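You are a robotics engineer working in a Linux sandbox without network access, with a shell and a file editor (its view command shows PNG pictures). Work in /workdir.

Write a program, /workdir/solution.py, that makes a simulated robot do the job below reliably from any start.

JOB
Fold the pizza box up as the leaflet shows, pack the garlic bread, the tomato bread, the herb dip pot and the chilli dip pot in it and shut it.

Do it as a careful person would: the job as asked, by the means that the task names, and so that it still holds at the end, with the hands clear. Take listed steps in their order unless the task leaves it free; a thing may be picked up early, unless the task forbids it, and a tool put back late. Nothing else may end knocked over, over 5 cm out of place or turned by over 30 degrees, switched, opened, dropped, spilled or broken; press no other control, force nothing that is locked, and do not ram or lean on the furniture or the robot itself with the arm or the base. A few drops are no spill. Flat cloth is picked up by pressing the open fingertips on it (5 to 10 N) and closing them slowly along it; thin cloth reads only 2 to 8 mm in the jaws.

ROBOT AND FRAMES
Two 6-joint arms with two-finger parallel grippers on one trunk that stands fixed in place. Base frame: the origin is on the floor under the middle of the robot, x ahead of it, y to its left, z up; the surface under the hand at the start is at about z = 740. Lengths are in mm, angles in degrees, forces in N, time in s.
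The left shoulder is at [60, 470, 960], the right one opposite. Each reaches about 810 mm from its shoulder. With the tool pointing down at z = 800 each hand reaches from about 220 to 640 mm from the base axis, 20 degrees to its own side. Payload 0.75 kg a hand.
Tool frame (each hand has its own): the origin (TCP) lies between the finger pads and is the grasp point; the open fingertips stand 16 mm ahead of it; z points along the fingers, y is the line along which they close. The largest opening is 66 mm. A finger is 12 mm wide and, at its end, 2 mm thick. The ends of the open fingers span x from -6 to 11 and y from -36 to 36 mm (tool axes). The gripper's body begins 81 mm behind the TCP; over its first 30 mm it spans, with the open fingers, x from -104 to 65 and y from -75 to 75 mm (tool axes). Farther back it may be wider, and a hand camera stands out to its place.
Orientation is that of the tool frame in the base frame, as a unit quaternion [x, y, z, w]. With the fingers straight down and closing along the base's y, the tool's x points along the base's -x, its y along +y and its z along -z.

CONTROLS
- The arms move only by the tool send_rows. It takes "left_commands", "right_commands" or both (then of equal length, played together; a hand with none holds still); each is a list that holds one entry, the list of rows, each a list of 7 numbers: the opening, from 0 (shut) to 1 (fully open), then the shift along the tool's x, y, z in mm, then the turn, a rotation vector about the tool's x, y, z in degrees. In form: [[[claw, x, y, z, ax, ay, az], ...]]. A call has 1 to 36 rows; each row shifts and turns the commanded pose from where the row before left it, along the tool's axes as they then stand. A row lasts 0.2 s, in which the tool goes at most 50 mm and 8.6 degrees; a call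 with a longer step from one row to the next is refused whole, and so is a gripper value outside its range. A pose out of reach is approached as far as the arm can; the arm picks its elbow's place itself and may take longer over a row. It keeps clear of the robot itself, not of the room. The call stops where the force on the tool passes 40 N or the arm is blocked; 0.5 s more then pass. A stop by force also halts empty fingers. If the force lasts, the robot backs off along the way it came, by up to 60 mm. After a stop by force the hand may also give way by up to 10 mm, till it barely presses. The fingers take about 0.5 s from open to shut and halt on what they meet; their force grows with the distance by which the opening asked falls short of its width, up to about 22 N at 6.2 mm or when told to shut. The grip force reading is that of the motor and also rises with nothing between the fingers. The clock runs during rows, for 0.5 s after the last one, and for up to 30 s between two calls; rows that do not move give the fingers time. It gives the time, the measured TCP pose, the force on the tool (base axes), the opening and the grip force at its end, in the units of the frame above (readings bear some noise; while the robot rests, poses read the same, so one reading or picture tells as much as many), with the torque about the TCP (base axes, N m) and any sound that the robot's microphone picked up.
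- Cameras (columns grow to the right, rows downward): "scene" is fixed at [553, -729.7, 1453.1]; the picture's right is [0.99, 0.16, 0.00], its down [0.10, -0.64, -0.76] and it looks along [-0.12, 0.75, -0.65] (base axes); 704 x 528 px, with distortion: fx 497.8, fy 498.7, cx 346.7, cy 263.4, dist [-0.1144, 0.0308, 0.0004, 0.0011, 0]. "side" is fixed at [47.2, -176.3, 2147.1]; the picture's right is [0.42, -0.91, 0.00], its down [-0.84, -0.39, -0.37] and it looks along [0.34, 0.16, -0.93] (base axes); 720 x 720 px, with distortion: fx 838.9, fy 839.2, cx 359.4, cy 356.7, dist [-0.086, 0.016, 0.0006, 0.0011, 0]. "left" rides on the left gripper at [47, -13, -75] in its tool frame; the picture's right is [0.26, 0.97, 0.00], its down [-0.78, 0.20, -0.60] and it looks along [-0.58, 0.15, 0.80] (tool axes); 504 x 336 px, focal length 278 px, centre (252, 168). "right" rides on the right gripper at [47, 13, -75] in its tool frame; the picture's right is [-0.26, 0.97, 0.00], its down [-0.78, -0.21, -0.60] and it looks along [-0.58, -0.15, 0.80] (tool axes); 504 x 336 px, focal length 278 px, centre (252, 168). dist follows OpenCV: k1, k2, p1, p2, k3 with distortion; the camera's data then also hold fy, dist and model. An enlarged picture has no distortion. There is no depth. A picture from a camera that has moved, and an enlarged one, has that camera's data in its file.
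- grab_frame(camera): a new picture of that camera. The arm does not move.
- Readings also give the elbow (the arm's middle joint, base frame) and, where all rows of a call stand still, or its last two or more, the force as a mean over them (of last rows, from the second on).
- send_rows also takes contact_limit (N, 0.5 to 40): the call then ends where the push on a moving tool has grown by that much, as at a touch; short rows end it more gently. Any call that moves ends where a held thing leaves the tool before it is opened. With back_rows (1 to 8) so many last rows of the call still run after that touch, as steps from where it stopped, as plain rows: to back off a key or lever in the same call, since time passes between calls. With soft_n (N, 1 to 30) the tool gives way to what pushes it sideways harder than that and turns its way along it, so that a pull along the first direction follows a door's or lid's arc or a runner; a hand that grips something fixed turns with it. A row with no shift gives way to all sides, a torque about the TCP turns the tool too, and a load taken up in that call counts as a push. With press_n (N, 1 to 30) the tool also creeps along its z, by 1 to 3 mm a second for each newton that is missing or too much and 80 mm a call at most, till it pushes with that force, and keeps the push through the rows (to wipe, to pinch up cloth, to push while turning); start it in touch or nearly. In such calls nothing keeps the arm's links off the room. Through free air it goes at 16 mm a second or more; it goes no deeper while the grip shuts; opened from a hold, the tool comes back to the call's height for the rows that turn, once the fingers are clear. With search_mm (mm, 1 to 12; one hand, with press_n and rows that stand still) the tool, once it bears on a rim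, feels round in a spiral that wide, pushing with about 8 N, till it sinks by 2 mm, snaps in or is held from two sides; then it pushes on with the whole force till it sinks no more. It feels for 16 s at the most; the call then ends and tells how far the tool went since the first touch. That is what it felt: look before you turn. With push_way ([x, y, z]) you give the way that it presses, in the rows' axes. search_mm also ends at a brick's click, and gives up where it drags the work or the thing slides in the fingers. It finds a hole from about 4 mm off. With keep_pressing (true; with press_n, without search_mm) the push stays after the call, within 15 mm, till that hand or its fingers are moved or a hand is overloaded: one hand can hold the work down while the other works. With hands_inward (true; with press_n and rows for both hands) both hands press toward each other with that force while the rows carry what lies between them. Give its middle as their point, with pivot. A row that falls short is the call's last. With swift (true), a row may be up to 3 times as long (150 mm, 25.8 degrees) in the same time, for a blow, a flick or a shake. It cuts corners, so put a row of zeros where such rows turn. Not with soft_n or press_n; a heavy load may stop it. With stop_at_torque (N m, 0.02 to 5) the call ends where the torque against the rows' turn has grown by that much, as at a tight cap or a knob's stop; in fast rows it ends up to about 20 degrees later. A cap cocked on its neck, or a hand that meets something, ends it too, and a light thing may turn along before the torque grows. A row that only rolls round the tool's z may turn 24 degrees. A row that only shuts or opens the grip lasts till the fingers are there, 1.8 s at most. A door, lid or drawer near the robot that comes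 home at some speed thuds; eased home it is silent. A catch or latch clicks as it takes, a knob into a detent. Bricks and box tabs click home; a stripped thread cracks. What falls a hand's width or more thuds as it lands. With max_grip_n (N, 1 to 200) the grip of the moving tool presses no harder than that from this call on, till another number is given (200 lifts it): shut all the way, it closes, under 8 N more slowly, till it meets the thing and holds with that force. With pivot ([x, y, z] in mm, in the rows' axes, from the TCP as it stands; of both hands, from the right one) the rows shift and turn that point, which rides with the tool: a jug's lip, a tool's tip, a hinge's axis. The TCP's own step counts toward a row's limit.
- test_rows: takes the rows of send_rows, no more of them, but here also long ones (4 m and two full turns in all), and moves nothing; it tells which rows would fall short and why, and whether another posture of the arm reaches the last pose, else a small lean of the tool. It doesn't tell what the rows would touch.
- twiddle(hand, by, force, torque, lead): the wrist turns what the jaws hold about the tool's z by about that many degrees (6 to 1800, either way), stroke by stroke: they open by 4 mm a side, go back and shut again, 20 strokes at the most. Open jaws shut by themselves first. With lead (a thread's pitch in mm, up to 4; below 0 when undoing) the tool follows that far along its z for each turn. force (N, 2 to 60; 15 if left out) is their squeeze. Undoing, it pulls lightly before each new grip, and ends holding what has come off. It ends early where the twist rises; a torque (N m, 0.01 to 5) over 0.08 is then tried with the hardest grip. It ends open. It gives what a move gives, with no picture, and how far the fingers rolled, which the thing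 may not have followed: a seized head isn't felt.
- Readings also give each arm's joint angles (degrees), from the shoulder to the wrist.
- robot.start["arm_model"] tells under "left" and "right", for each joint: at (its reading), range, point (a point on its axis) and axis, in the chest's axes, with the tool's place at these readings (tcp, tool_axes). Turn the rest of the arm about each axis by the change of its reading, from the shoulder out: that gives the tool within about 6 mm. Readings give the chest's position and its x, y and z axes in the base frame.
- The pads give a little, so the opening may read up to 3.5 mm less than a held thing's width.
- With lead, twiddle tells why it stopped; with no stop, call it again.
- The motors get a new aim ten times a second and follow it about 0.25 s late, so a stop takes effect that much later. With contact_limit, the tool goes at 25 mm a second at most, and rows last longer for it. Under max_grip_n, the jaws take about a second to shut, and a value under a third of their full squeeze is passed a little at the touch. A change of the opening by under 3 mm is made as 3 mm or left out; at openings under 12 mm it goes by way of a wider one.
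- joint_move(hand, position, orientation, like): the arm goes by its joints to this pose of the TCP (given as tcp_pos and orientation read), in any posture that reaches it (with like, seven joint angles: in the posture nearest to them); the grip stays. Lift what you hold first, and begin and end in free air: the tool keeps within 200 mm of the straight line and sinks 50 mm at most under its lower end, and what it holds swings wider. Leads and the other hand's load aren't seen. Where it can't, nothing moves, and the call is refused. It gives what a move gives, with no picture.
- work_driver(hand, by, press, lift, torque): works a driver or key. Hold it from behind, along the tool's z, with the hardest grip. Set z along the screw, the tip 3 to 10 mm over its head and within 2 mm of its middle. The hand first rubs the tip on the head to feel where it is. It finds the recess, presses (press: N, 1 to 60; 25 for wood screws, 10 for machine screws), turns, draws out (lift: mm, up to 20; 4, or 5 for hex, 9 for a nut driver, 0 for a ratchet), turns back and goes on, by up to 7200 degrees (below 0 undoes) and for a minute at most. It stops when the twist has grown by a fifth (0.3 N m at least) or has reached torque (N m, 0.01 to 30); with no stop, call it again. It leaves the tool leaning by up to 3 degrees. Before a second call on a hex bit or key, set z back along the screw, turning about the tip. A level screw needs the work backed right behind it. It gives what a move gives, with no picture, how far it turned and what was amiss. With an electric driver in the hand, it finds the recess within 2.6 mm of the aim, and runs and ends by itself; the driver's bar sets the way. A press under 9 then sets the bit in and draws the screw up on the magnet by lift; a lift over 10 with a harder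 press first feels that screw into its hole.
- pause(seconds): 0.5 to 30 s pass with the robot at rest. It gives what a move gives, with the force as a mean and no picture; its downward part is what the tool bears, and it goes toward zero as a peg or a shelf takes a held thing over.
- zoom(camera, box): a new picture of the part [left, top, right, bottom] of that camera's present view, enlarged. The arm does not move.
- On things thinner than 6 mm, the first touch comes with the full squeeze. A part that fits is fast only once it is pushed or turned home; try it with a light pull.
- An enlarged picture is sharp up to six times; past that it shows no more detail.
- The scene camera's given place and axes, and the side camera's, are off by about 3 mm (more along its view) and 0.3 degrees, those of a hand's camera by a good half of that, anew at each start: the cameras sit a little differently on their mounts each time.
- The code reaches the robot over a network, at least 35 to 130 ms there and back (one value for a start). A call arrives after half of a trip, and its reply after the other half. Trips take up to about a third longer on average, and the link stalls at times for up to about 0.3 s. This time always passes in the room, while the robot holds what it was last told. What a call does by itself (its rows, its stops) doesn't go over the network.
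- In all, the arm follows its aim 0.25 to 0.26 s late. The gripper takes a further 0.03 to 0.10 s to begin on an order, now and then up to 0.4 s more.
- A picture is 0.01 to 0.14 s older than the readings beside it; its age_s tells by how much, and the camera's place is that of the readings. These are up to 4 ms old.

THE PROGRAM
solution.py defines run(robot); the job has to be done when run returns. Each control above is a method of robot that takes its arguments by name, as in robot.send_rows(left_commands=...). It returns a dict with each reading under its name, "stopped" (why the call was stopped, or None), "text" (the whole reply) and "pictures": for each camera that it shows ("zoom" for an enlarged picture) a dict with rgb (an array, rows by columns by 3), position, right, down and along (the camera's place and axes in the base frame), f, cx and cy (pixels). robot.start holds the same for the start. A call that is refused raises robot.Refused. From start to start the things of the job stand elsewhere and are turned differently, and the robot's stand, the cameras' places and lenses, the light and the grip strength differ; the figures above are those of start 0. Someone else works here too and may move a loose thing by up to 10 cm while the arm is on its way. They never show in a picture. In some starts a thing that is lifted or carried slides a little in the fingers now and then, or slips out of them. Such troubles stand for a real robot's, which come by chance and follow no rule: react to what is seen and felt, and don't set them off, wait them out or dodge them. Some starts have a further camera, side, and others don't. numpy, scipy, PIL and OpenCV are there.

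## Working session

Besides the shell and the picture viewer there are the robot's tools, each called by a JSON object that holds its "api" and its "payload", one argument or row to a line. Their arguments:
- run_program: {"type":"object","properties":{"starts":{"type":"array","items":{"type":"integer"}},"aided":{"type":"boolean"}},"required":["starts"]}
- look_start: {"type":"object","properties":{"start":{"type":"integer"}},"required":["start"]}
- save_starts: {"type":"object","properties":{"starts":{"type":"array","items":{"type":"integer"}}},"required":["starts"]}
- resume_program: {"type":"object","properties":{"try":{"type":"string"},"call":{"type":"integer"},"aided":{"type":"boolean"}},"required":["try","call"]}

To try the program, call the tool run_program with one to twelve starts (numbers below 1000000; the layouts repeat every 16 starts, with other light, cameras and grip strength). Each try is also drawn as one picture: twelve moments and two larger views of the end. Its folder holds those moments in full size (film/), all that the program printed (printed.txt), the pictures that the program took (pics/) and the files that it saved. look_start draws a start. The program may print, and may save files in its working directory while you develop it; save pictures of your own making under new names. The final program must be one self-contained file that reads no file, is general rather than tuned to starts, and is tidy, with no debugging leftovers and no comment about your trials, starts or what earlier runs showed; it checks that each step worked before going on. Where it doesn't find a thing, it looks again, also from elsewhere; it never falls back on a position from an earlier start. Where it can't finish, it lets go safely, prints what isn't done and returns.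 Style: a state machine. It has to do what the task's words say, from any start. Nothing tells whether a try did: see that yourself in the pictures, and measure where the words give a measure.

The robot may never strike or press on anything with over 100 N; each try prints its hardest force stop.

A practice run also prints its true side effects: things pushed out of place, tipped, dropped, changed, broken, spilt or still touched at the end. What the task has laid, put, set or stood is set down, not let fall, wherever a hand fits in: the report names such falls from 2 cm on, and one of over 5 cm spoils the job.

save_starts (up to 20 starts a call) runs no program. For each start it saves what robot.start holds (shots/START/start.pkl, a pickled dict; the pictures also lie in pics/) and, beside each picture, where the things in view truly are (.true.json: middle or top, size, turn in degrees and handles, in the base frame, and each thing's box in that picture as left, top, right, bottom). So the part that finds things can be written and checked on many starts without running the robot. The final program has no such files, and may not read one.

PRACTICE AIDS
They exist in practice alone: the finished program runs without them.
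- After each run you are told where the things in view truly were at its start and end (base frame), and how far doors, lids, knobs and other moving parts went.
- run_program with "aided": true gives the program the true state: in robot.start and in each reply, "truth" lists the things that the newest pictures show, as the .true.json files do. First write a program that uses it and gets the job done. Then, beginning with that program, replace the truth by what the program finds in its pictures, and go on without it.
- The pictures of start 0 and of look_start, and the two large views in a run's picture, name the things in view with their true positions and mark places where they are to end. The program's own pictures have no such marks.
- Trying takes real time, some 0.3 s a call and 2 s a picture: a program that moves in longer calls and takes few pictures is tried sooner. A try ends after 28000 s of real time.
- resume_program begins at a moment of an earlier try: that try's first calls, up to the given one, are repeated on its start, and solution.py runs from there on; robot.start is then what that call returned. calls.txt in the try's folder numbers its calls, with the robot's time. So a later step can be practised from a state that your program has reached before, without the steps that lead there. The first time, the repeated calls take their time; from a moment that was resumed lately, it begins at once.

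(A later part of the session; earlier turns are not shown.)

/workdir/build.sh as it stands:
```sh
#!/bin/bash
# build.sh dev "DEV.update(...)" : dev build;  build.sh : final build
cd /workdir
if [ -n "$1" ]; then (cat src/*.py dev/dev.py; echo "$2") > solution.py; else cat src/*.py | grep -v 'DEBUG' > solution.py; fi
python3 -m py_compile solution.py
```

```bash
cd /workdir && cat src/g_fold.py
```

```text
# ------------------------------------------------------------------- folding

# Where on its crease each panel is worked, and how far it reaches from there.
CREASES = {"near wall": (vec(-91.5, 40, 1.5), 48), "far wall": (vec(91.5, 40, 1.5), 48),
           "near wing": (vec(-87.2, -282, 1.5), 39.8), "far wing": (vec(87.2, -282, 1.5), 39.8),
           "inner wall": (vec(0, 151.3, 1.5), 47.4), "flap": (vec(0, -327.5, 1.5), 38.3)}
# The least angle for each. The wings have to clear the side walls, while the flap has to stay springy.
LID_EDGES = {"far wing": 89, "near wing": 89, "flap": 62}


def heading(angle, out=Y):
    """The way along a panel that has risen from `out` by an angle, and the way out of its outer face."""
    return out * cos(angle) + Z * sin(angle), out * sin(angle) - Z * cos(angle)


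def on_inner_wall(wall, slope, r, off):
    """A point r along the inner wall and `off` outside it, given the slopes of front wall and inner wall."""
    along, outside = heading(slope)
    return vec(0, 96.3, 1.5) + 47.7 * heading(wall)[0] + 7 * heading((wall + slope) / 2)[0] + r * along + off * outside


def on_lid(wall, lid, s, off=0):
    """A point s along the lid and `off` outside it, given the angles of back wall and lid."""
    along, outside = heading(wall + lid, -Y)
    return vec(0, -96.5, 1.5) + 48 * heading(wall, -Y)[0] + s * along + off * outside


class Folder(Worker):
    """The ways of folding card."""

    def pry(self, arm, name, hold=None):
        """Lifts a flat panel a little: one finger presses behind its crease, the other levers its edge up."""
        (crease, length), out = CREASES[name], PANELS[name][1]

        def lever(R, roll, width):
            T = turn(cross(out, Z), roll)
            return At(crease + (length - 61.5) * out + 1.5 * Z + corner_lift(R) + T @ out * width / 2, T @ R)

        def way(R):
            last = lever(R, 12, OPEN)
            pressing = [lever(R, *stage)._replace(push=-21 * Z) for stage in ((-2.6, OPEN), (22, 58), (44, 40))]
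            return pressing + [last._replace(p=last.p + 60 * Z)]

        R = self.prepare(on_box(arm, across(out), way), hold)
        start = lever(R, -4, OPEN)
        self.go(arm, At(start.p + 7 * Z, start.R))
        arm.settle()
        self.unsure[name] = (20, 10)
        with suppress(Stopped):
            self.go(arm, At(start.p + 1.5 * Z, step=4), At(push=-21 * Z))
            for roll in np.arange(-3.4, 0.5, 0.6):
                if arm.read("wrist_torque") @ self.box.B @ cross(out, Z) < -0.3:
                    break
                self.go(arm, lever(R, roll, OPEN))
            self.go(arm, At(push=-21 * Z - 4.5 * out))
            arm.grip(0, max_grip_n=17)
            DEBUG_W(arm)
            behind, rolls = np.clip(arm.width() - length, 0, 26), np.linspace(3.5, 44.5, 8)
            widths = [behind * cos(roll) + math.sqrt(length**2 - (behind * sin(roll))**2) for roll in rolls]
            arm.gap = min(widths[-1] - 3, widths[0] - 8)
            self.go(arm, *(lever(R, roll, width)._replace(push=-21 * Z - 4.5 * out * (roll < 20))
                           for roll, width in zip(rolls, widths)), At(push=-14 * Z, rows=5))
            DEBUG_W(arm)
        DEBUG_W(arm, True)
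        # The pressing fingertip digs into the card, and comes out of it as the hand rolls back.
        rolled = np.linalg.norm(rotvec(arm.aimed()[1] @ (self.box.B @ R).T))
        self.go(arm, At(gap=min(arm.width() + 8, OPEN), push=-4 * Z, rows=4),
                *(lever(R, roll, OPEN)._replace(gap=OPEN, push=NO_PUSH, rows=3) for roll in (30, 12) if roll < rolled), max_grip_n=200)
        arm.leave(OPEN)

    def bend(self, arm, name, past, seconds, rest, hold=None, deepest=26):
        """Pinches a raised panel, stands it up and rolls it `past` the upright for some seconds."""
        (crease, length), out = CREASES[name], PANELS[name][1]

        def pinched(R, angle, roll=0):
            along, outside = heading(angle, out)
            depth = min(deepest, length * sin(max(self.box[name], 14)) - 4.5)
            width = (depth * cos(angle) + CARD) / sin(angle)
            T = turn(cross(out, Z), roll)
            p = length * along + 1.5 * outside - out * width / 2 - depth * Z
            return At(crease + T @ p, T @ R, min(width + 22, OPEN))

        def way(R):
            return [pinched(R, max(self.box[name], 14))] + [pinched(R, 90, roll) for roll in (0, past / 2, past)]

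        R = self.prepare(on_box(arm, across(out), way), hold)
        self.go(arm, way(R)[0])
        arm.settle(1.5)
        self.unsure[name] = (rest, 14)
        arm.grip(0, max_grip_n=200)
        rising = [pinched(R, angle) for angle in np.linspace(max(self.box[name], 14), 90, 8)[1:]]
        rolling = [pinched(R, 90, roll) for roll in np.linspace(0, past, 2 + past // 7)]
        self.go(arm, *(s._replace(gap=0, push=-3 * Z) for s in rising + rolling))
        DEBUG_W(arm, True)
        if seconds:
            self.rig.wait(seconds)
        self.go(arm, *(s._replace(gap=0) for s in rolling[-2::-1]))
        arm.leave(40)

    def press_over(self, arm, name, end, hold):
        """Presses a panel that stands about half way over on to its parent, so that it rests a little past upright."""
        (crease, length), out = CREASES[name], PANELS[name][1]

        def pressing(R, angle, share=1.0):
            along, outside = heading(angle, out)
            return At(crease + (length - 9) * along + 2.5 * outside - 25.5 * out, R, 50, -share * max(angle - 80, 0) * 0.16 * outside)

        def behind(R):
            edge = length * cos(min(self.box[name], 80)) + 8
            return At(crease + (edge - 25.5) * out + max((length - 7) * sin(self.box[name]) - 7, 8) * Z, R, 50)

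        R = self.prepare(on_box(arm, across(out), lambda R: [behind(R), pressing(R, 90), pressing(R, end)]), hold)
        self.unsure[name] = (0.66 * end - 10, 12)
        self.go(arm, behind(R))
        self.go(arm, *(pressing(R, angle) for angle in np.linspace(80, end, 10)), step=6)
        DEBUG_MISS(self, arm)
        self.rig.wait(8)
        self.go(arm, *(pressing(R, angle, 0.5) for angle in np.linspace(end, 70, 8)[1:]))
        arm.leave()

    def ear_move(self, arm, name):
        """Pinching an ear from above and turning the hand about its crease."""
        out, ahead = SIDES[name.split()[0]] * X, PANELS[name][1]

        def turned(posture, angle, gap=None):
            flip, lean, tilt = posture
            T = turn(cross(out, ahead), angle)
            R = turn(Y, -tilt) @ turn(X, lean) @ T @ axes(flip * ahead)
            slack, inward = 6 + 30 * abs(R[2, 1]), T @ -out
            p = (91.5 + 28.5 * cos(self.box[PANELS[name][0]])) * out + 93.2 * ahead + 30 * Z + 44 * T @ ahead + inward * (slack - 3) / 4 + 16 * R[:, 2]
            return At(p, R, gap or slack, inward * angle / 100)

        options = [(0.6 * abs(lean) + tilt, (flip, lean * -arm.side, tilt))
                   for flip in (1, -1) for lean in (0, 8, 16, 24, 30, -10) for tilt in (0, 8)]
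        return on_box(arm, options, lambda posture: [turned(posture, min(self.box[name], 0), 30)] + [
            turned(posture, angle) for angle in (30, 60, 90, 120, 152)]), turned

    def turn_ear(self, arm, name, hold):
        move, turned = self.ear_move(arm, name)
        posture = self.prepare(move, hold, inset=72)
        start, wall = min(self.box[name], 90), PANELS[name][0]
        self.go(arm, turned(posture, start, 30)._replace(push=NO_PUSH))
        arm.settle(1.5)
        self.unsure.update({name: (start, 25), wall: (self.box[wall] - 3, 6)})
        self.pinch(arm, f"the {name}")
        self.unsure[name] = (88, 20)
        arm.grip(turned(posture, start).gap, 4)
        self.go(arm, *(turned(posture, angle) for angle in np.linspace(start, 152, 16)[1:]))
        self.rig.wait(7)
        with suppress(Stopped):
            self.go(arm, *(turned(posture, angle) for angle in np.linspace(152, 90, 5)[1:]))
        arm.leave(24)

    def lift_front(self):
        """Gets a finger under the inner wall's edge, pinches it and draws the front wall up by it."""
        arm = self.left

        def scooping(R, wall, slope, beyond, tilt=25, gap=OPEN):
            edge = on_inner_wall(wall, slope, 47.7, 1.5)
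            tip = vec(0, edge[1] + beyond, max(edge[2] - 15, 1)) + corner_lift(R)
            return At(tip - heading(-tilt)[0] * gap / 2, turn(X, -tilt) @ R, gap)

        def pinched(R, wall, slope, width):
            return At(on_inner_wall(wall, slope, 47.7, 1.5) - Y * width / 2 - 14 * Z, R, 0)

        def way(R):
            wall, slope = self.box["front wall"], min(self.box.slope("inner wall"), 90)
            return [scooping(R, wall, slope, 8), scooping(R, wall, slope, -9),
                    scooping(R, max(wall + 4, 12), max(slope + 4, 32), -7, 15, 50)] + [
                pinched(R, *stage) for stage in ((20, 45, 14), (45, 70, 6), (70, 90, 3), (88, 105, 3)) if stage[0] > wall + 4]

        R = self.prepare(on_box(arm, across(Y), way), "floor from behind", 90, self.locking_moves())
        first, *rest = way(R)
        self.go(arm, At(first.p + 5 * Z))
        arm.settle(1.5)
        self.unsure.update({"front wall": (10, 15), "wall top": (13, 6), "inner wall": (7, 7)})
        self.go(arm, first._replace(push=-3 * Z, rows=3), rest[0], rest[1]._replace(push=NO_PUSH), *rest[2:], step=5, max_grip_n=200)
        self.pinch(arm, "the inner wall")
        self.unsure["front wall"] = (50, 15)
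        self.rig.wait(5)
        self.go(arm, pinched(R, 65, 80, 3), step=8)
        arm.leave(OPEN, 40)

    def locking_moves(self):
        """The left hand squeezing the double wall, and the right one lying across its top,
        with its camera on one side of the near wall or the other."""
        def lying(posture):
            u, spin, lean = posture
            R, top = turn(Z, spin) @ axes(Y, -lean * Y), vec(u, 102, 58)
            return [At(top + vec(0, -100, 62), R, 0), At(top + 14 * Z, R, 0), At(top, R, 0, -28 * Z)]

        return [on_box(self.left, [(0, axes(X)), (5, axes(-X))], lambda R: [At(vec(0, 150, 90), R), At(vec(0, 90, 16), R)]),
                on_box(self.right, [(abs(lean - 72) / 2, (u, spin, lean)) for lean in (72, 67, 76)
                                    for u, spin in ((-50, 0), (-80, -13))], lying, TOUCHING)]

    def roll_front(self):
        """Rolls the inner wall over the ears into the box and leaves the double wall squeezed."""
        arm, (squeezing, lying) = self.left, self.locking_moves()

        def pushing(R, wall, slope, gap=None, force=0, tilt=15, clear=0):
            if slope <= 105:
                tip = on_inner_wall(wall, slope, 47.7, 1.5) + vec(0, 9 + clear, -12)
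            else:
                slack = 4 * max(sin(slope), 0) + 3 * np.clip((230 - slope) / 40, 0, 1)
                tip = on_inner_wall(wall, slope, 38, 2.5) + (slack + clear) * Y
            gap = gap or min(OPEN, (101 - tip[1]) / cos(tilt))
            return At(tip + heading(-tilt)[0] * gap / 2, turn(X, -tilt) @ R, gap, -force * heading(slope)[1])

        def righting(R, wall, clear=0):
            tip = vec(0, 99 + 47.7 * cos(wall) + clear, np.clip(47.7 * sin(wall) - 14, 2, 28))
            return At(tip - heading(-35)[0] * OPEN / 2, turn(X, -35) @ R, OPEN, -4 * Y * (wall > 80))

        def way(R):
            wall, slope = self.box["front wall"], self.box.slope("inner wall")
            stages = [(65, 85, 50, 1), (75, 105, 50, 1), (84, 120, 60, 2), (87, 135, 66, 2), (88, 150, 66, 2),
                      (88, 165, 66, 3), (88, 180, 66, 4), (88, 195, 56, 4), (88, 210, None, 5), (88, 225, None, 5, 8),
                      (89, 240, None, 5, 0)]
            if slope - wall > 55:
                # An inner wall that has been rolled before is too limp to draw the front wall up.
                return [righting(R, min(wall, 80), 10), righting(R, (wall + 88) / 2), righting(R, 88)] + [
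                    pushing(R, *stage) for stage in stages[-3:]]
            return [pushing(R, wall, slope, 50 if slope < 105 else OPEN, clear=clear) for clear in (10, 0)] + [
                pushing(R, *stage) for stage in stages if stage[1] > slope + 3]

        R = self.prepare(on_box(arm, squeezing.options, way, TOUCHING), "floor from behind", 90, [lying], 50)
        self.unsure.update({"front wall": (65, 25), "wall top": (55, 20), "inner wall": (65, 30)})
        self.go(arm, way(R)[0])
        self.go(arm, *way(R)[1:], step=6)
        DEBUG_TELL(self, "rolled", arm)
        self.squeeze_front(R)

    def squeeze_front(self, R):
        """Squeezes the double wall. The hand rolls meanwhile, which lifts the tabs over the floor to their slots."""
        arm = self.left

        def squeezing(tilt, width, rows=4):
            return At(vec(0, 98, 49) + turn(X, tilt) @ vec(0, -width / 2, -30), turn(X, tilt) @ R, 0, 3 * Y, rows=rows)

        for _ in range(3):
            gap = arm.width() + 12
            tip = vec(0, ((arm.pose()[0] - self.box.origin) @ self.box.V) - arm.width() / 2 + 2, 16)
            self.go(arm, At(tip + heading(14)[0] * gap / 2, turn(X, 14) @ R, gap, 4 * Y, rows=4))
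            self.go(arm, squeezing(14, 26, 5), At(rows=2), squeezing(9, 19), squeezing(4, 14), squeezing(0, 11),
                    squeezing(-5, 9), At(rows=2), squeezing(0, 9)._replace(push=NO_PUSH), At(rows=2))
            DEBUG_TELL(self, "squeezed", arm)
            if 4 < arm.width() < 11:
                return
        raise Trouble("the inner wall has not gone in")

    def press_tabs_home(self):
        """The right hand presses on the double wall's top while the left one drags the inner wall down."""
        left, right, lying = self.left, self.right, self.locking_moves()[1]
        clicks, gripped = self.rig.clicks, left.aimed()[0]
        self.release()
        far, near, down = lying.way(self.posture_for(lying), self.box)
        right.move(At(right.aimed()[0] - 80 * self.box.V + 30 * Z))
        self.swing(right, far)
        for ahead in (0, 5, -3):
            right.move(At(near.p + ahead * self.box.V))
            right.settle()
            right.move(At(down.p + ahead * self.box.V, step=3), At(push=-16 * Z, rows=4))
            for force in (24, 29):
                if right.read("contact_force")[2] < 28:
                    right.move(At(push=-force * Z, rows=3), At(rows=2))
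            DEBUG_TELL(self, 'pressed', right)
            left.move(At(gripped - 7 * Z, push=-23 * Z, rows=5), At(rows=2))
            DEBUG_TELL(self, 'dragged', left)
            left.move(At(push=NO_PUSH), At(gripped, gap=14, rows=3), At(rows=2))
            DEBUG_TELL(self, 'opened', right)
            if self.rig.clicks == clicks:
                left.grip(0, 3)
            right.move(At(push=NO_PUSH), At(near.p))
            if self.rig.clicks > clicks:
                break
        right.move(far)
        left.leave(50)
        if self.rig.clicks > clicks:
            self.box = self.box.folded({"wall top": 86, "inner wall": 94})
            self.unsure = {"front wall": (88, 6)}

    def press_down(self, spot, out, gap, force, seconds, inset=80):
        """Presses on a place of the box with the tips of the left hand."""
        arm = self.left
        R = self.prepare(on_box(arm, across(out, (0, 8, 16)), lambda R: [At(spot + corner_lift(R), R, gap)]), inset=inset)
        self.go(arm, At(spot + corner_lift(R) + 12 * Z), At(spot + corner_lift(R), step=4), At(push=-force * Z, rows=3))
        DEBUG_MISS(self, arm)
        self.rig.wait(seconds)
        arm.leave()

    def lift_lid(self):
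        """Takes the flap, draws back wall and lid upright, and lays them back for the work on wings and flap."""
        arm = self.right

        def holding(R, wall, lid, pull=0, r=19):
            return At(on_lid(wall, lid, 183) + r * heading(60, -Y)[0], turn(X, 30) @ R, 0, pull * heading(wall + lid, -Y)[0])

        def way(R):
            wall, lid = self.box["back wall"], self.box["lid"]
            edge = on_lid(wall, lid, 183) + 38.3 * heading(wall + lid + max(self.box["flap"], 16), -Y)[0]
            return [At(edge + vec(0, 7, -8), turn(X, 20) @ R, 28), holding(R, wall, lid, r=28), holding(R, wall, lid)] + [
                holding(R, *stage) for stage in ((20, 3, 2), (40, 5, 4), (62, 8, 7), (82, 10, 10)) if stage[0] > wall + 5]

        R = self.prepare(on_box(arm, across(Y, (0, 8, 16)), way, TOUCHING), "floor from the front")
        around, standing, deeper, *rising = way(R)
        self.go(arm, around)
        arm.settle(1.5)
        self.unsure.update({"flap": (20, 15)})
        arm.grip(0, max_grip_n=200)
        self.go(arm, standing, step=6)
        self.go(arm, At(gap=13, rows=3), deeper._replace(gap=13, rows=3))
        self.pinch(arm, "the flap")
        self.unsure.update({"back wall": (20, 20), "lid": (0, 10), "flap": (5, 15)})
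        self.go(arm, *rising, step=12)
        DEBUG_SNAP(self, "lid up")
        self.pinch(arm, "the flap")
        self.go(arm, *(holding(R, *stage) for stage in ((62, 8, 4), (40, 5, 3), (20, 3, 3), (0, 0, 3))), step=12)
        arm.move(At(push=-5 * Z))
        self.box, self.unsure = as_held(self.box, "lid"), {"flap": (25, 15)}
        self.hold("lid")
        arm.leave(30)

    def prop_lid(self):
        """Lifts the lid by its near wing, so that it stays far enough off the table for a hand to get under it."""
        arm = self.right

        def holding(posture, wall, lid, pull=0):
            roll, follow = posture
            return At(on_lid(wall, lid, 60, -20) - 83 * X, turn(X, 18 - follow * (wall + lid)) @ turn(Y, roll) @ axes(Y), 0,
                      pull * heading(wall + lid, -Y)[0])

        def way(posture):
            wall = self.box["back wall"]
            return [holding(posture, wall, self.box["lid"])._replace(gap=30)] + [
                holding(posture, *stage) for stage in ((22, 3, 3), (42, 5, 6), (66, 6, 8)) if stage[0] > wall]

        options = [(20 * (0.7 - follow) + abs(roll - 6) / 4, (roll, follow)) for roll in (6, -3, -10) for follow in (0.7, 0.55, 0.4)]
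        posture = self.prepare(on_box(arm, options, way, TOUCHING), "floor from the front")
        DEBUG("   prop", posture)
        self.go(arm, way(posture)[0])
        self.pinch(arm, "the wing")
        self.unsure.update({"back wall": (20, 12), "lid": (0, 6)})
        self.go(arm, *way(posture)[1:], step=10)
        DEBUG_SNAP(self, "propping")
        self.rig.wait(8)
        self.go(arm, holding(posture, 48, 4, 3), holding(posture, 32, 1), step=10)
        DEBUG_SNAP(self, "lowered")
        arm.leave(30)

    def closing_moves(self):
        """The right hand pushing the lid up and over from below, and the left one keeping the box in place."""
        def pushing(wall, lid, s, lean, gap, force=0):
            return At(on_lid(wall, lid, s, 2.5) - heading(lean)[0] * gap / 2, turn(X, lean) @ axes(X), gap, force * Y)

        def under(_):
            wall = min(self.box.slope("lid"), 40)
            stages = [(18, 1, 165, 64, 0), (28, 4, 165, 68, 0), (45, 10, 150, 70, 0), (58, 15, 115, 72, 20),
                      (68, 17, 80, 72, 50, 1), (78, 18, 60, 72, 66, 3), (90, 18, 57, 72, 66, 5)]
            first = pushing(max(wall - 5, 4), 0, 168, np.interp(wall, [9, 18], [50, 66]), 0)
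            return [At(first.p + vec(0, -50, 60), turn(X, 50) @ axes(X), 0), At(first.p + vec(0, -38, 3), first.R, 0),
                    first] + [pushing(*stage) for stage in stages if stage[0] > wall]

        def over(_):
            return [pushing(*stage) for stage in ((90, 38, 54, 62, 66, 6), (90, 55, 52, 50, 66, 6), (90, 66, 54, 42, 66, 3))]

        def stopping(R):
            return [At(vec(0, 93, 27), R, 28)] + [
                At(vec(0, 98.5, z) + heading(180 - lean)[0] * gap / 2, turn(X, -lean) @ R, gap, -force * Y)
                for lean, gap, z, force in ((0, 26, 32, 3), (20, 40, 34, 5), (40, 50, 36, 5), (60, 40, 36, 5), (60, 28, 36, 5))]

        return (on_box(self.left, across(Y, (0,)), stopping, TOUCHING),
                on_box(self.right, [(0, None)], under, TOUCHING), on_box(self.right, [(0, None)], over, TOUCHING))

    def bring_lid_over(self):
        """Pushes the back wall up and the lid over till its wings have entered the box."""
        left, right, (stopping, under, over) = self.left, self.right, self.closing_moves()
        R = self.prepare(stopping, inset=100, also=(under, over))
        pinching, *stop = stopping.way(R, self.box)
        left.move(pinching)
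        self.pinch(left, "the front wall", 5)
        left.move(At(push=-6 * Z))
        high, low, *rising = under.way(None, self.box)
        self.swing(right, high, 130)
        right.move(low)
        self.unsure.update({"back wall": (50, 25), "lid": (20, 20)})
        right.move(*rising, step=8)
        DEBUG_SNAP(self, "wall up")
        left.move(stop[0]._replace(rows=4), *stop[1:])
        for station in over.way(None, self.box):
            self.rig.play({right: right.line([station], 8), left: left.line([At(push=-station.push)])})
        away = At(stop[-1].p + 36 * self.box.V + 10 * Z, push=NO_PUSH)
        self.rig.play({right: right.line([At(push=NO_PUSH)]), left: left.line([away])})
        DEBUG_SNAP(self, "ajar")
        self.box = self.box.folded({"back wall": 89, "lid": 62})
        self.unsure.update({"back wall": (89, 3), "lid": (62, 10)})

    def tucking_move(self):
        """One finger on the lid takes it down while the other tucks the flap in behind the front wall."""
        def forked(R, slope, s, lean, gap, back=0, down=0):
            tip = on_lid(89, 91 - slope, s, 2)
            return At(tip + heading(-lean)[0] * gap / 2, turn(X, -lean) @ R, gap, -back * Y - down * Z)

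        def way(R):
            slope = max(180 - self.box.slope("lid"), 15)
            s = np.interp(self.box["flap"], [35, 70], [174, 159])
            return [forked(R, *stage) for stage in (
                (slope + 4, s, 20, 60), ((slope + 15) / 2, s, 20, 58), (15, s, 20, 56), (15, 153, 27, 46, 1),
                (14, 147, 34, 36, 2), (8, 146, 38, 34, 2, 1), (7, 149, 12, 44, 0, 1), (6, 149, 8, OPEN, 0, 2),
                (0, 149, 8, OPEN, 0, 5))]

        return on_box(self.left, across(Y, (0, 8)), way, TOUCHING)

    def back_up_lid(self):
        """Puts the right hand behind a lid that stands ajar, so that the box cannot slide away."""
        behind = self.closing_moves()[2].way(None, self.box)[-1]._replace(push=NO_PUSH)
        self.swing(self.right, behind._replace(p=behind.p + self.box.B @ vec(0, -50, 40)))
        self.unsure.update({"back wall": (88, 4), "lid": (max(self.box["lid"], 60), 10)})
        self.right.move(behind, step=8)

    def press_lid_shut(self):
        """Shuts the lid. The flap springs against the inner wall and holds it down."""
        arm, move = self.left, self.tucking_move()
        posture = self.hover(move, 40)
        if self.box.slope("lid") < 138:
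            self.unsure.update({"back wall": (60, 25), "lid": (35, 20), "near wing": (90, 12), "far wing": (90, 12)})
            raise Trouble("the wings have not entered the box")
        stations = move.way(posture, self.box)
        self.unsure.update({"back wall": (87, 4), "lid": (90, 15), "flap": (85, 15)})
        arm.move(*(station._replace(rows=5) for station in stations[:6]), step=5)
        DEBUG_TELL(self, "tuck", arm, (0, 60, 60), 110)
        arm.move(*(station._replace(rows=4) for station in stations[6:]), At(push=-7 * Z, rows=3), step=5)
        self.rig.wait(8)
        self.right.move(At(self.right.aimed()[0] + self.box.B @ vec(0, -40, 40), push=NO_PUSH))
        arm.move(At(push=NO_PUSH, rows=3), At(arm.aimed()[0] + 120 * Z), step=8)
        DEBUG_SNAP(self, "let go")
```

```bash
cd /workdir && cat src/m_job.py
```

```text
# ------------------------------------------------------------------- the job

# The hand's turn about the vertical, its pitch and roll, and the camera's distance from the blank.
CALIBRATION_VIEWS = [(-135, 30, 0, 330), (-95, 15, 25, 290), (-60, 25, -15, 340), (-10, 0, 0, 280),
                     (0, 25, 20, 330), (50, 15, -25, 280), (95, 25, 10, 340), (135, 35, -10, 300)]
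WALLS = ("near wall", "far wall")
EARS = ("near front ear", "far front ear", "near back ear", "far back ear")
# The states in their order, each with what it achieves and how often it may be entered.
STATES = {"survey": ("finding the blank", 4), "find_things": ("finding the breads and pots", 3),
          "raise_walls": ("raising the side walls", 32), "fold_ears": ("folding the ears in", 10),
          "raise_front": ("raising the front wall", 16), "lock_front": ("locking the inner wall", 9),
          "raise_lid": ("raising back wall and lid", 12), "fold_wings": ("folding wings and flap", 36),
          "lift_lid_off": ("lifting the lid off the table", 6), "pack": ("packing", 14),
          "swing_lid": ("bringing the lid over", 6), "shut": ("shutting the lid", 12), "check": ("the last check", 4)}


class Job(Folder):
    """The states. Each makes one move, sees how it went and returns the next state."""

    def __init__(self, robot):
        super().__init__(robot)
        self.views = []
        self.packed = {}
        self.carrying = None
        self.tries = Counter()

    def calibration_shots(self, arm):
        shots, obstacles = [], (None, self.other_balls(arm))
        for spin, pitch, roll, distance in CALIBRATION_VIEWS:
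            R = turn(Z, (spin - 42) * arm.side) @ axes(X) @ turn(Y, pitch) @ turn(X, roll * arm.side)
            sight = R @ unit(vec(-0.45, 0.15 * arm.side, 0.8))
            p = self.box.P(0, 70 if arm is self.left else -170, 0) - distance * sight + R @ vec(-47, 0, 91)
            p = vec(min(p[0], 520), p[1], max(p[2], TABLE + 110))
            for _ in range(20):
                q = arm.solve(p, R)
                if q is not None and q[2] > 0.6 and self.clearance(arm, q, OPEN, obstacles) > 15:
                    self.swing(arm, At(p, R, OPEN))
                    shots.append(arm.shot())
                    break
                p = p + 20 * unit(vec(330, 200 * arm.side, TABLE + 220) - p)
        self.park(arm)
        return shots

    def survey(self):
        """Finds the blank, and learns from pictures of it where the hands truly are."""
        for arm in self.rig.arms:
            arm.resync()
        self.rig.play({arm: arm.sweep(arm.aim, self.home_joints(arm), OPEN) for arm in self.rig.arms})
        views = [self.scene_view()]
        for arm in self.rig.arms:
            self.face(arm, vec(430, 60 + 60 * arm.side, TABLE), -arm.side * Y, 420)
            views.append(arm.view())
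            views[-1].doubt = vec(20, 20, 10)
            self.park(arm)
        self.box = search_blank(views)
        seen = track(views[:1], self.box, 15, {})
        if seen.count > 100:
            self.box = seen.box
        DEBUG_SURVEY(self, seen)
        self.views = []
        for arm in self.rig.arms:
            shots = self.calibration_shots(arm)
            if arm.calibrate(shots, self.box) < 5:
                raise Trouble(f"the pictures of the {arm.name} hand do not agree on the blank")
            self.views += [arm.in_room(*shot) for shot in shots]
        x = fit_camera(views[0], self.box, self.box.origin, (10, 6, 4, 3), (6, 0.5))[0]
        self.scene = self.scene.moved(x, self.box.origin)
        self.views.append(views[0].moved(x, self.box.origin))
        before = self.box
        self.inspect(self.left, 15)
        if np.abs(self.box.points() - before.points()).max() > 5:
            raise Trouble("the blank has been moved")
        return "find_things"

    def find_things(self):
        """Looks over both ends of the table for the breads, the pots and what stands in the way."""
        for arm, y in ((self.left, 420), (self.right, -270)):
            for x, spin in ((400, 70), (520, 0), (560, -50)):
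                self.face(arm, vec(x, y, TABLE), turn(Z, spin * arm.side) @ X, 380)
                self.views.append(arm.view())
            self.park(arm)
        found = search_things(self.views, self.box)
        self.room.things = {thing.name: thing for thing in found if thing.score > 0.5}
        for view in self.views:
            self.room.carve(view, self.box)
        self.room.build()
        DEBUG_ROOM(self, found)
        if len(self.room.things) < len(THINGS):
            raise Trouble("not all breads and pots are to be seen")
        self.views = []
        return "raise_walls"

    def raise_walls(self):
        """Leaflet, step 2. The walls give way as the ears are folded, and are then set upright again."""
        eared = self.box[EARS[-1]] > 45
        name = next((name for name in WALLS if self.box[name] < 86 - (2 if eared else 6) * self.tries[name, eared]), None)
        if name is None:
            return "raise_front" if eared else "fold_ears"
        if self.box[name] < 15:
            self.pry(self.left, name, "floor from behind")
        elif self.box[name] < 42:
            self.bend(self.left, name, 15 if self.box[name] < 30 else 30, 2, 55)
        elif eared:
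            self.tries[name, eared] += 1
            self.bend(self.left, name, 12, 4, 88)
        else:
            self.press_over(self.left, name, 152, "floor from behind")
            self.unsure.update({ear: (-14, 10) for ear in EARS if PANELS[ear][0] == name})
            self.tries[name, eared] += 1
        self.inspect(self.left, 25)
        return "raise_walls"

    def fold_ears(self):
        """Leaflet, step 3."""
        name = next((name for name in EARS if self.box[name] < 62), None)
        if name is None:
            return "raise_walls"
        try:
            self.arrange([self.ear_move(self.left, name)[0]], 72, "lid's end")
            arm, hold = self.left, "lid's end"
        except NoRoom:
            arm, hold = self.right, "front"
        self.turn_ear(arm, name, hold)
        self.inspect(arm, 10, (0, -20, 10))
        return "fold_ears"

    def raise_front(self):
        """Leaflet, step 4."""
        if self.box["front wall"] > 32:
            return "lock_front"
        if self.box.slope("inner wall") < 11:
            self.pry(self.left, "inner wall", "floor from behind")
            self.unsure.update({"inner wall": (7, 7), "wall top": (9, 6)})
        else:
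            self.lift_front()
        self.inspect(self.left)
        return "raise_front"

    def is_locked(self):
        """Only its tabs keep the front wall upright with the inner wall turned down."""
        return self.box["front wall"] > 75 and (self.rig.clicks > 0 or self.box.slope("inner wall") > 245)

    def lock_front(self):
        """Leaflet, step 5."""
        if not self.is_locked():
            if min(self.box["near wall"], self.box["far wall"]) < 80:
                return "raise_walls"
            self.roll_front()
            self.press_tabs_home()
            self.inspect(self.left)
            return "lock_front"
        self.locked = True
        self.press_down(vec(0, 90, 51), X, 30, 28, 8)
        self.box = self.box.folded({"front wall": 89, "wall top": 88, "inner wall": 92})
        return "raise_lid"

    def raise_lid(self):
        """Leaflet, step 6."""
        if self.box["flap"] < 15:
            self.pry(self.right, "flap", "lid" if self.box.slope("lid") > 4 else "floor from the front")
            if self.holding == "lid":
                self.release()
            self.inspect(self.right)
            return "raise_lid"
        self.lift_lid()
        self.inspect(self.right, 15)
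        return "fold_wings"

    def fold_wings(self):
        """Leaflet, step 7."""
        name = next((name for name, least in LID_EDGES.items() if self.box[name] < least), None)
        if name is None:
            return "lift_lid_off"
        if self.box[name] < 15:
            self.pry(self.right, name, "lid")
        elif name == "flap":
            self.bend(self.right, name, 36, 8, 73, "lid", 22)
        elif self.box[name] < 45:
            self.bend(self.right, name, 30, 0, 58, "lid", 22)
        else:
            self.press_over(self.right, name, 160 if self.box[name] < 75 else 168, "lid")
        self.inspect(self.right)
        return "fold_wings"

    def lift_lid_off(self):
        """Leaves the lid standing off the table, ready to be shut."""
        self.release()
        self.park(self.left)
        self.inspect(self.right, 15)
        if self.box.slope("lid") > 10:
            return "pack"
        self.prop_lid()
        return "lift_lid_off"

    def packing_move(self, arm, name):
        """Taking a thing from where it was last seen and setting it in its place."""
        thing, slot = self.room.things[name], vec(*THINGS[name][1], CARD + 0.5)

        def way(posture, box):
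            yaw, cant, lean, s = posture
            now = self.room.things[name]
            along = turn(Z, yaw + (now.yaw if now.is_bread else 0)) @ X
            pick, put = (At(p + 5 * Z + corner_lift(R) + 8 * R[:, 2] * [1, 1, 0], R, gap) for p, R, gap in (
                (now.p + (self.floor_under(now, box) + 20 * abs(sin(cant))) * Z, turn(along, cant) @ axes(along, lean * along), OPEN),
                (box.P(*slot), box.B @ axes(s * Y, lean * s * Y), 60)))
            watch = pick._replace(p=pick.p + 40 * Z - 40 * pick.R[:, 2] - 35 * along)
            return [put, put._replace(p=put.p + 70 * Z), pick, watch]

        grips = product((0, 180), (0, 5, -5, 10, -10)) if thing.is_bread else product(range(0, 360, 30), [0])
        return Move(arm, [(0.5 * abs(lean) + 1.4 * abs(cant), (yaw, cant, lean, s)) for yaw, cant in grips
                          for lean in (0, 10, -10, 18, -18, 26, -26, 34, -34, 42, -42) for s in (1, -1)], way, 4, name)

    @staticmethod
    def floor_under(thing, box):
        return CARD if np.abs((thing.p - box.origin) @ box.B).max() < 90 else 0

    def find_thing(self, arm, name, reach, least=0.45):
        """Looks for a thing near where it was. Returns how far from there it is seen: infinite if it is not."""
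        others = [thing for thing in {**self.room.things, **self.packed}.values() if thing.name != name]
        before = self.room.things[name]
        seen = search_thing([arm.view()], self.box, name, before.p, reach, others)
        DEBUG_THING(self, seen)
        if seen.score < least:
            return np.inf
        self.room.things[name] = seen._replace(yaw=before.yaw + (seen.yaw - before.yaw + 90) % 180 - 90)
        return np.linalg.norm(seen.p - before.p)

    def close_in(self, arm, name, way):
        """Brings the fingers right over a thing, looking till two looks agree. Tells whether they did."""
        self.swing(arm, way()[3])
        if self.find_thing(arm, name, 30) > 20:
            return False
        for _ in range(3):
            pick = way()[2]
            arm.move(pick._replace(p=pick.p + 27 * Z))
            arm.settle()
            shift = self.find_thing(arm, name, 24, 0.25)
            if not 4 < shift < 15:
                return shift <= 4
        return False

    def pack(self):
        """Sets the next thing in the box."""
        name = next((name for name in THINGS if name not in self.packed), None)
        if name is None:
            return "swing_lid"
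        thing = self.room.things[name]
        arm = self.left if thing.is_bread else self.right
        self.release()
        self.park(self.other(arm))
        self.face(arm, thing.p, unit((thing.p - arm.shoulder) * [1, 1, 0]), 300)
        if self.find_thing(arm, name, 130) == np.inf:
            raise Trouble(f"the {name} is not where it was")
        move = self.packing_move(arm, name)
        self.arrange([move], 95)
        self.park(self.other(arm))
        posture = self.posture_for(move)
        if not self.close_in(arm, name, lambda: move.way(posture, self.box)):
            return "pack"
        put, over_put, pick, _ = move.way(posture, self.box)
        arm.move(pick._replace(p=pick.p + 20 * Z), pick, step=6)
        arm.grip(0, 3, max_grip_n=4 if thing.is_bread else 12)
        width = arm.width()
        DEBUG_W(arm, True)
        if not 34 < width < 58:
            raise Trouble(f"the fingers have missed the {name}")
        self.carrying = arm, self.room.things.pop(name), pick
        arm.move(At(pick.p + 30 * Z), step=10, max_grip_n=5.5 if thing.is_bread else 14)
        self.swing(arm, over_put._replace(gap=0), 75)
        arm.move(At(put.p + 15 * Z), step=12)
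        arm.settle()
        arm.move(At(put.p), step=4)
        self.carrying = None
        self.room.things[name] = Thing(name, *self.box.P(*THINGS[name][1], 0)[:2], self.box.yaw + 90, 1)
        DEBUG_W(arm, True)
        arm.grip(width + 10, 3)
        arm.move(At(over_put.p), max_grip_n=200)
        self.face(arm, self.box.P(*THINGS[name][1], 20), -arm.side * self.box.V, 260)
        self.look(arm, 10)
        if self.find_thing(arm, name, 30) < 20 and self.leaves_room_for_flap(self.room.things[name]):
            self.packed[name] = self.room.things.pop(name)
        return "pack"

    def leaves_room_for_flap(self, thing):
        return ((thing.ring(0) - self.box.origin) @ self.box.V).max() < 83

    def put_back(self):
        """Sets a thing that is still in the fingers down where it was taken from."""
        (arm, thing, pick), self.carrying = self.carrying, None
        if arm.width() < 30:
            self.room.things[thing.name] = thing._replace(x=arm.pose()[0][0], y=arm.pose()[0][1])
            return
        with suppress(Trouble):
            self.swing(arm, pick._replace(p=pick.p + 30 * Z, gap=0), 75)
            arm.move(At(pick.p), step=5)
        self.room.things[thing.name] = thing

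    def swing_lid(self):
        """Leaflet, step 8, till the lid stands ajar."""
        if self.box.slope("lid") >= 135:
            self.back_up_lid()
        elif min(self.box["near wing"], self.box["far wing"]) < 82:
            return "fold_wings"
        else:
            self.bring_lid_over()
        return "shut"

    def is_shut(self):
        """The lid springs open unless wings and flap are inside."""
        return self.box.slope("lid") > 171

    def shut(self):
        """The rest of step 8."""
        if self.is_parked(self.right):
            return "check" if self.is_shut() else "swing_lid"
        self.press_lid_shut()
        self.park(self.right)
        self.inspect(self.left, 20)
        return "shut"

    def check(self):
        """Sees from the other side that the lid stays shut with the hands clear."""
        self.park(self.left)
        self.rig.wait(5)
        self.unsure.update({"back wall": (self.box["back wall"], 5), "lid": (self.box["lid"], 12)})
        self.inspect(self.right, 15, (0, 0, 40))
        self.park(self.right)
        return "done" if self.is_shut() else "swing_lid"

    def recover(self):
        """Lets go, draws the hands clear and sees how the box now stands."""
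        if self.carrying:
            self.put_back()
        self.back_off()
        if self.room.edge is not None:
            self.find_box_again()

    def give_up(self, state):
        for step in (self.back_off, lambda: self.park(self.left), lambda: self.park(self.right)):
            with suppress(Trouble, self.rig.robot.Refused):
                step()
        names = list(STATES)
        print("Not done:", ", ".join(STATES[name][0] for name in names[names.index(state):]))


def run(robot):
    job, state, entered = Job(robot), "survey", Counter()
    state = DEBUG_START(job)
    while state != "done":
        entered[state] += 1
        if entered[state] > STATES[state][1]:
            return job.give_up(state)
        DEBUG_STATE(job, state)
        try:
            state = getattr(job, state)()
        except (Trouble, robot.Refused, ValueError) as trouble:
            print(f"While {STATES[state][0]}: {trouble}")
            DEBUG_TROUBLE(job)
            try:
                job.recover()
            except (Trouble, robot.Refused, ValueError) as trouble:
                print(f"While drawing back: {trouble}")
    print("The box is folded, packed and shut.")
```

```bash
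cd /workdir && cat dev/dev.py | head -120 && ./build.sh dev "DEV.update(max_trouble=4, auto=1, until='fold_wings', resume=[('102_start3',348),('110_start174',506)])" && ls runs | tail -15 && grep -n "==" runs/102_start3/log.txt | tail -12 | cut -c1-160; grep -n "==" runs/110_start174/log.txt | tail -12 | cut -c1-160
```

```text
# development helpers, appended after the src modules
import pickle, os, time, glob, sys, types, traceback
np.set_printoptions(precision=1, suppress=True, linewidth=200)
DEV = dict(stop=None, resume=None, max_trouble=3, until=None)
class _Halt(BaseException): pass
import builtins
_log = open('log.txt', 'w')
def print(*a, **k):
    s = ' '.join(map(str, a)); _log.write(s + '\n'); _log.flush()
    if s.startswith(('While', 'Not done', 'The box', 'HALT')): builtins.print(s[:200])
def DEBUG(*a):
    if a: print(*a)
_call = Rig.call
_seen = Counter()
def _logged(self, control, **kw):
    self.n = n = getattr(self, 'n', 0) + 1
    try: r = _call(self, control, **kw)
    except Stopped as e:
        print('  STOP', n, control, str(e)[:250].replace('(the readings are from after the stop); the commanded pose is now the measured one', '')); raise
    except self.robot.Refused as e:
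        self.n -= 1; print('  REFUSED', n, control, str(e)[:150]); raise
    if r.get('pictures') and 'truth' in r: self.tr = {t['name']: t for t in r['truth']}
    if r.get('stopped'): print('  STOP', self.n, r['stopped'][:150])
    for l in r['text'].split('\n'):
        if l.strip() and not l.startswith(('left_', 'right_', 'time_s', 'chest', 'stops so far', 'left joints', 'right joints')) and control not in ('grab_frame', 'zoom'):
            key = ''.join(c for c in l if not c.isdigit())[:25]
            _seen[key] += 1
            if _seen[key] < 6 or 'heard' in l: print('  >>', self.n, l[:220])
    return r
Rig.call = _logged
SHORT = {'base': 'tip', 'near wall': 'nW', 'far wall': 'fW', 'near front ear': 'nFE', 'far front ear': 'fFE', 'near back ear': 'nBE', 'far back ear': 'fBE', 'front wall': 'FW', 'wall top': 'WT', 'inner wall': 'IW', 'back wall': 'BW', 'lid': 'lid', 'near wing': 'nWg', 'far wing': 'fWg', 'flap': 'flap'}
def _true(rig):
    T = getattr(rig, 'tr', {}); out = {}
    for name in NAMES:
        k = 'pizza box ' + name.replace('near wall', 'right side').replace('far wall', 'left side').replace('near', 'right').replace('far', 'left').replace('wing', 'lid wing').replace('flap', 'lid flap')
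        if k in T and 'now' in T[k]: out[name] = T[k]['now']
    b = T.get('pizza box')
    if b: out['base'] = b['tilt']; out['pose'] = vec(*b['centre'][:2], b['yaw'] % 360 - 180)
    return out
def _plain(v): return dict(rgb=v.rgb, p=v.p, R=v.R, f=v.f, c=v.c, dist=v.dist, doubt=v.doubt)
_view = Arm.view
def _keep(self):
    self.last = _view(self); return self.last
Arm.view = _keep
def DEBUG_LOOK(job, arm, seen, leeway, views=None):
    T = _true(job.rig); b = seen.box; n = job.rig.n
    pickle.dump(dict(views=[_plain(v) for v in views or [arm.last]], before=job.box.state, leeway=leeway, unsure=job.unsure, after=b.state, true=T), open(f'look_{n:04d}.pkl', 'wb'))
    show = [k for k in NAMES if k in job.unsure or (k in T and abs(T[k] - b[k]) > (12 if 'ear' in k else 5) and not (job.locked and k in ('wall top', 'inner wall')))]
    print(f"  look {n} {arm.name[0] if arm else '*'} {seen.share:.2f}/{seen.count}", b.state[:3], 'err', (b.state[:3] - T['pose']) if 'pose' in T else '',
          ' '.join(f"{SHORT[k]} {b[k]:.0f}" + (f"/{T[k]:.0f}" if k in T else '') for k in show))
_w = []
def DEBUG_W(arm, end=False):
    _w.append(round(arm.width(), 1))
    if end: print('   w', *_w); _w.clear()
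def DEBUG_MISS(job, arm): print('   miss', (arm.pose()[0] - arm.aimed()[0]) @ job.box.B, 'F', arm.read('contact_force') @ job.box.B)
def snap(job, P, half=170, cam='side'):
    rig = job.rig; v = View(DEV['pics0'][cam]); q = v.project(np.array(P, float)); w, h = v.size
    r = half * v.f[0] / np.linalg.norm(P - v.p)
    return rig.call('zoom', camera=cam, box=[int(max(0, q[0] - r * w / h)), int(max(0, q[1] - r)), int(min(w, q[0] + r * w / h)), int(min(h, q[1] + r))])
def DEBUG_SNAP(job, tag):
    if not hasattr(job.rig, 'tr'): return
    T = {}
    for cam in ('side', 'scene'): snap(job, job.box.P(0, -50, 80), 190, cam); T.update(_true(job.rig))
    print('  snap', job.rig.n, tag, T.get('pose'), ' '.join(f"{SHORT[k]} {T[k]:.0f}" for k in NAMES if k in T and 'ear' not in k))
def tell(job, tag, arm=None, at=(0, 60, 30), half=150, cams=('side',)):
    T = {}
    for cam in cams: snap(job, job.box.P(*at), half, cam); T.update(_true(job.rig))
    s = f"{job.rig.n} {tag} {T.get('pose')} " + ' '.join(f"{SHORT[k]} {T[k]:.0f}" for k in NAMES if k in T and abs(T[k]) > 0.6)
    if arm: s += f" | p{(arm.pose()[0] - job.box.origin) @ job.box.B} d{(arm.pose()[0] - arm.aimed()[0]) @ job.box.B} w{arm.width()} F{(arm.read('contact_force') @ job.box.B).round()}"
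    print(s)
def DEBUG_TELL(job, *a, **k):
    if hasattr(job.rig, 'tr'): tell(job, *a, **k)
def DEBUG_SURVEY(job, seen): print('survey', job.box.state[:3], seen.share, seen.count, _true(job.rig).get('pose'))
def DEBUG_ROOM(job, found):
    print('edge', job.room.edge, *[f"{t.name[:4]} {t.x:.0f},{t.y:.0f},{t.yaw:.0f} s{t.score:.2f};" for t in found])
    pickle.dump(([_plain(v) for v in job.views], job.box.state), open('survey.pkl', 'wb'))
    h = (job.room.distance < 0).sum(2); cv2.imwrite('room.png', cv2.resize(cv2.applyColorMap((h * 6).astype(np.uint8), cv2.COLORMAP_JET)[::-1, ::-1], None, fx=4, fy=4, interpolation=0))
def DEBUG_THING(job, t):
    T = getattr(job.rig, 'tr', {}).get(t.name)
    pickle.dump(dict(views=[_plain(a.last) for a in job.rig.arms], box=job.box.state, seen=tuple(t), true=T), open(f'thing_{job.rig.n:04d}.pkl', 'wb'))
    print(f"  thing {job.rig.n} {t.name[:4]} {t.x:.0f},{t.y:.0f},{t.yaw:.0f} s{t.score:.2f}", T and (T['centre'], T['yaw'], T['tilt']))
def _reg():
    m = types.ModuleType('devmod'); sys.modules['devmod'] = m
    for k, v in list(globals().items()):
        if isinstance(v, type) and v.__module__ in (__name__, 'devmod', 'builtins') and k in ('Job', 'Folder', 'Worker', 'Rig', 'Arm', 'View', 'Box', 'Room', 'Thing'): v.__module__ = 'devmod'; setattr(m, k, v)
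def DEBUG_START(job):
    DEV['t0'] = time.time(); DEV['troubles'] = 0
    if DEV['resume']:
        _reg(); robot = DEV['robot']
        if isinstance(DEV['resume'], list):
            def far(c):
                r = pickle.load(open(glob.glob(f'/workdir/runs/{c[0]}/state_{c[1]}.pkl')[0], 'rb'))[0].rig.reading
                return abs(r['time_s'] - robot.start['time_s']) + sum(np.abs(np.subtract(r[k], robot.start[k])).sum() for k in ('left_tcp_pos', 'right_tcp_pos'))
            DEV['resume'] = min(DEV['resume'], key=far)
        run, n = DEV['resume']; print('resume', run, n)
        old, state, DEV['pics0'] = pickle.load(open(glob.glob(f'/workdir/runs/{run}/state_{n}.pkl')[0], 'rb'))
        job.just_found = False; job.__dict__.update(old.__dict__); job.rig.robot, job.rig.reading = robot, robot.start
        r = Room(); job.room.x, job.room.y, job.room.z = r.x, r.y, r.z
        if 'exp' in DEV: DEV['exp'](job); raise _Halt
        return state
    DEV['pics0'] = {k: v for k, v in job.rig.robot.start['pictures'].items() if k in ('side', 'scene')}
    return 'survey'
def DEBUG_STATE(job, state):
    rig = job.rig; n = getattr(rig, 'n', 0)
    if n and state != 'find_things':
        _reg(); robot, rig.robot = rig.robot, None
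        keep = [a.__dict__.pop('last', None) for a in rig.arms]; big = {k: job.room.__dict__.pop(k) for k in 'xyz'}
        job.room.distance = job.room.distance.astype(np.float32); sc = job.scene; job.scene = sc.placed(sc.p, sc.R)
        for k in ('rgb', 'smooth', 'light', 'warm', 'hidden', 'card', 'table', 'evidence'): job.scene.__dict__.pop(k, None)
        pickle.dump((job, state, DEV['pics0']), open(f'state_{n}.pkl', 'wb')); rig.robot = robot; job.room.__dict__.update(big)
        for a, k in zip(rig.arms, keep): a.last = k
    print(f"== {state} @{n} t={rig.reading['time_s']:.0f} real={time.time() - DEV['t0']:.0f}", flush=True)
    if state == DEV['until']:
        if 'then' in DEV: DEV['then'](job)
        raise _Halt
def DEBUG_TROUBLE(job):
    print('   at', ' < '.join(f.name for f in traceback.extract_tb(sys.exc_info()[2])[:0:-1]))
    try: DEBUG_SNAP(job, 'trouble')
    except Exception as e: print(e)
107_start9
108_start9
109_start9
110_start161
110_start162
110_start163
110_start165
110_start167
110_start168
110_start169
110_start170
110_start171
110_start173
110_start174
110_start175
60:== raise_walls @246 t=571 real=396
64:== raise_walls @260 t=605 real=414
68:== raise_walls @273 t=625 real=427
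69:== raise_front @273 t=625 real=427
73:== raise_front @289 t=654 real=441
80:== raise_front @314 t=709 real=476
81:== lock_front @314 t=709 real=476
91:== lock_front @348 t=781 real=531
105:== lock_front @396 t=891 real=597
116:== lock_front @419 t=942 real=632
131:== lock_front @479 t=1034 real=705
142:== lock_front @503 t=1087 real=743
87:== raise_walls @345 t=778 real=603
91:== raise_walls @359 t=800 real=621
92:== raise_front @359 t=800 real=621
96:== raise_front @379 t=840 real=651
103:== raise_front @405 t=900 real=699
104:== lock_front @405 t=900 real=699
114:== lock_front @434 t=958 real=761
117:== raise_lid @441 t=981 real=776
121:== raise_lid @461 t=1021 real=811
134:== raise_lid @506 t=1102 real=874
139:== raise_lid @515 t=1119 real=884
144:== raise_lid @524 t=1136 real=896
```

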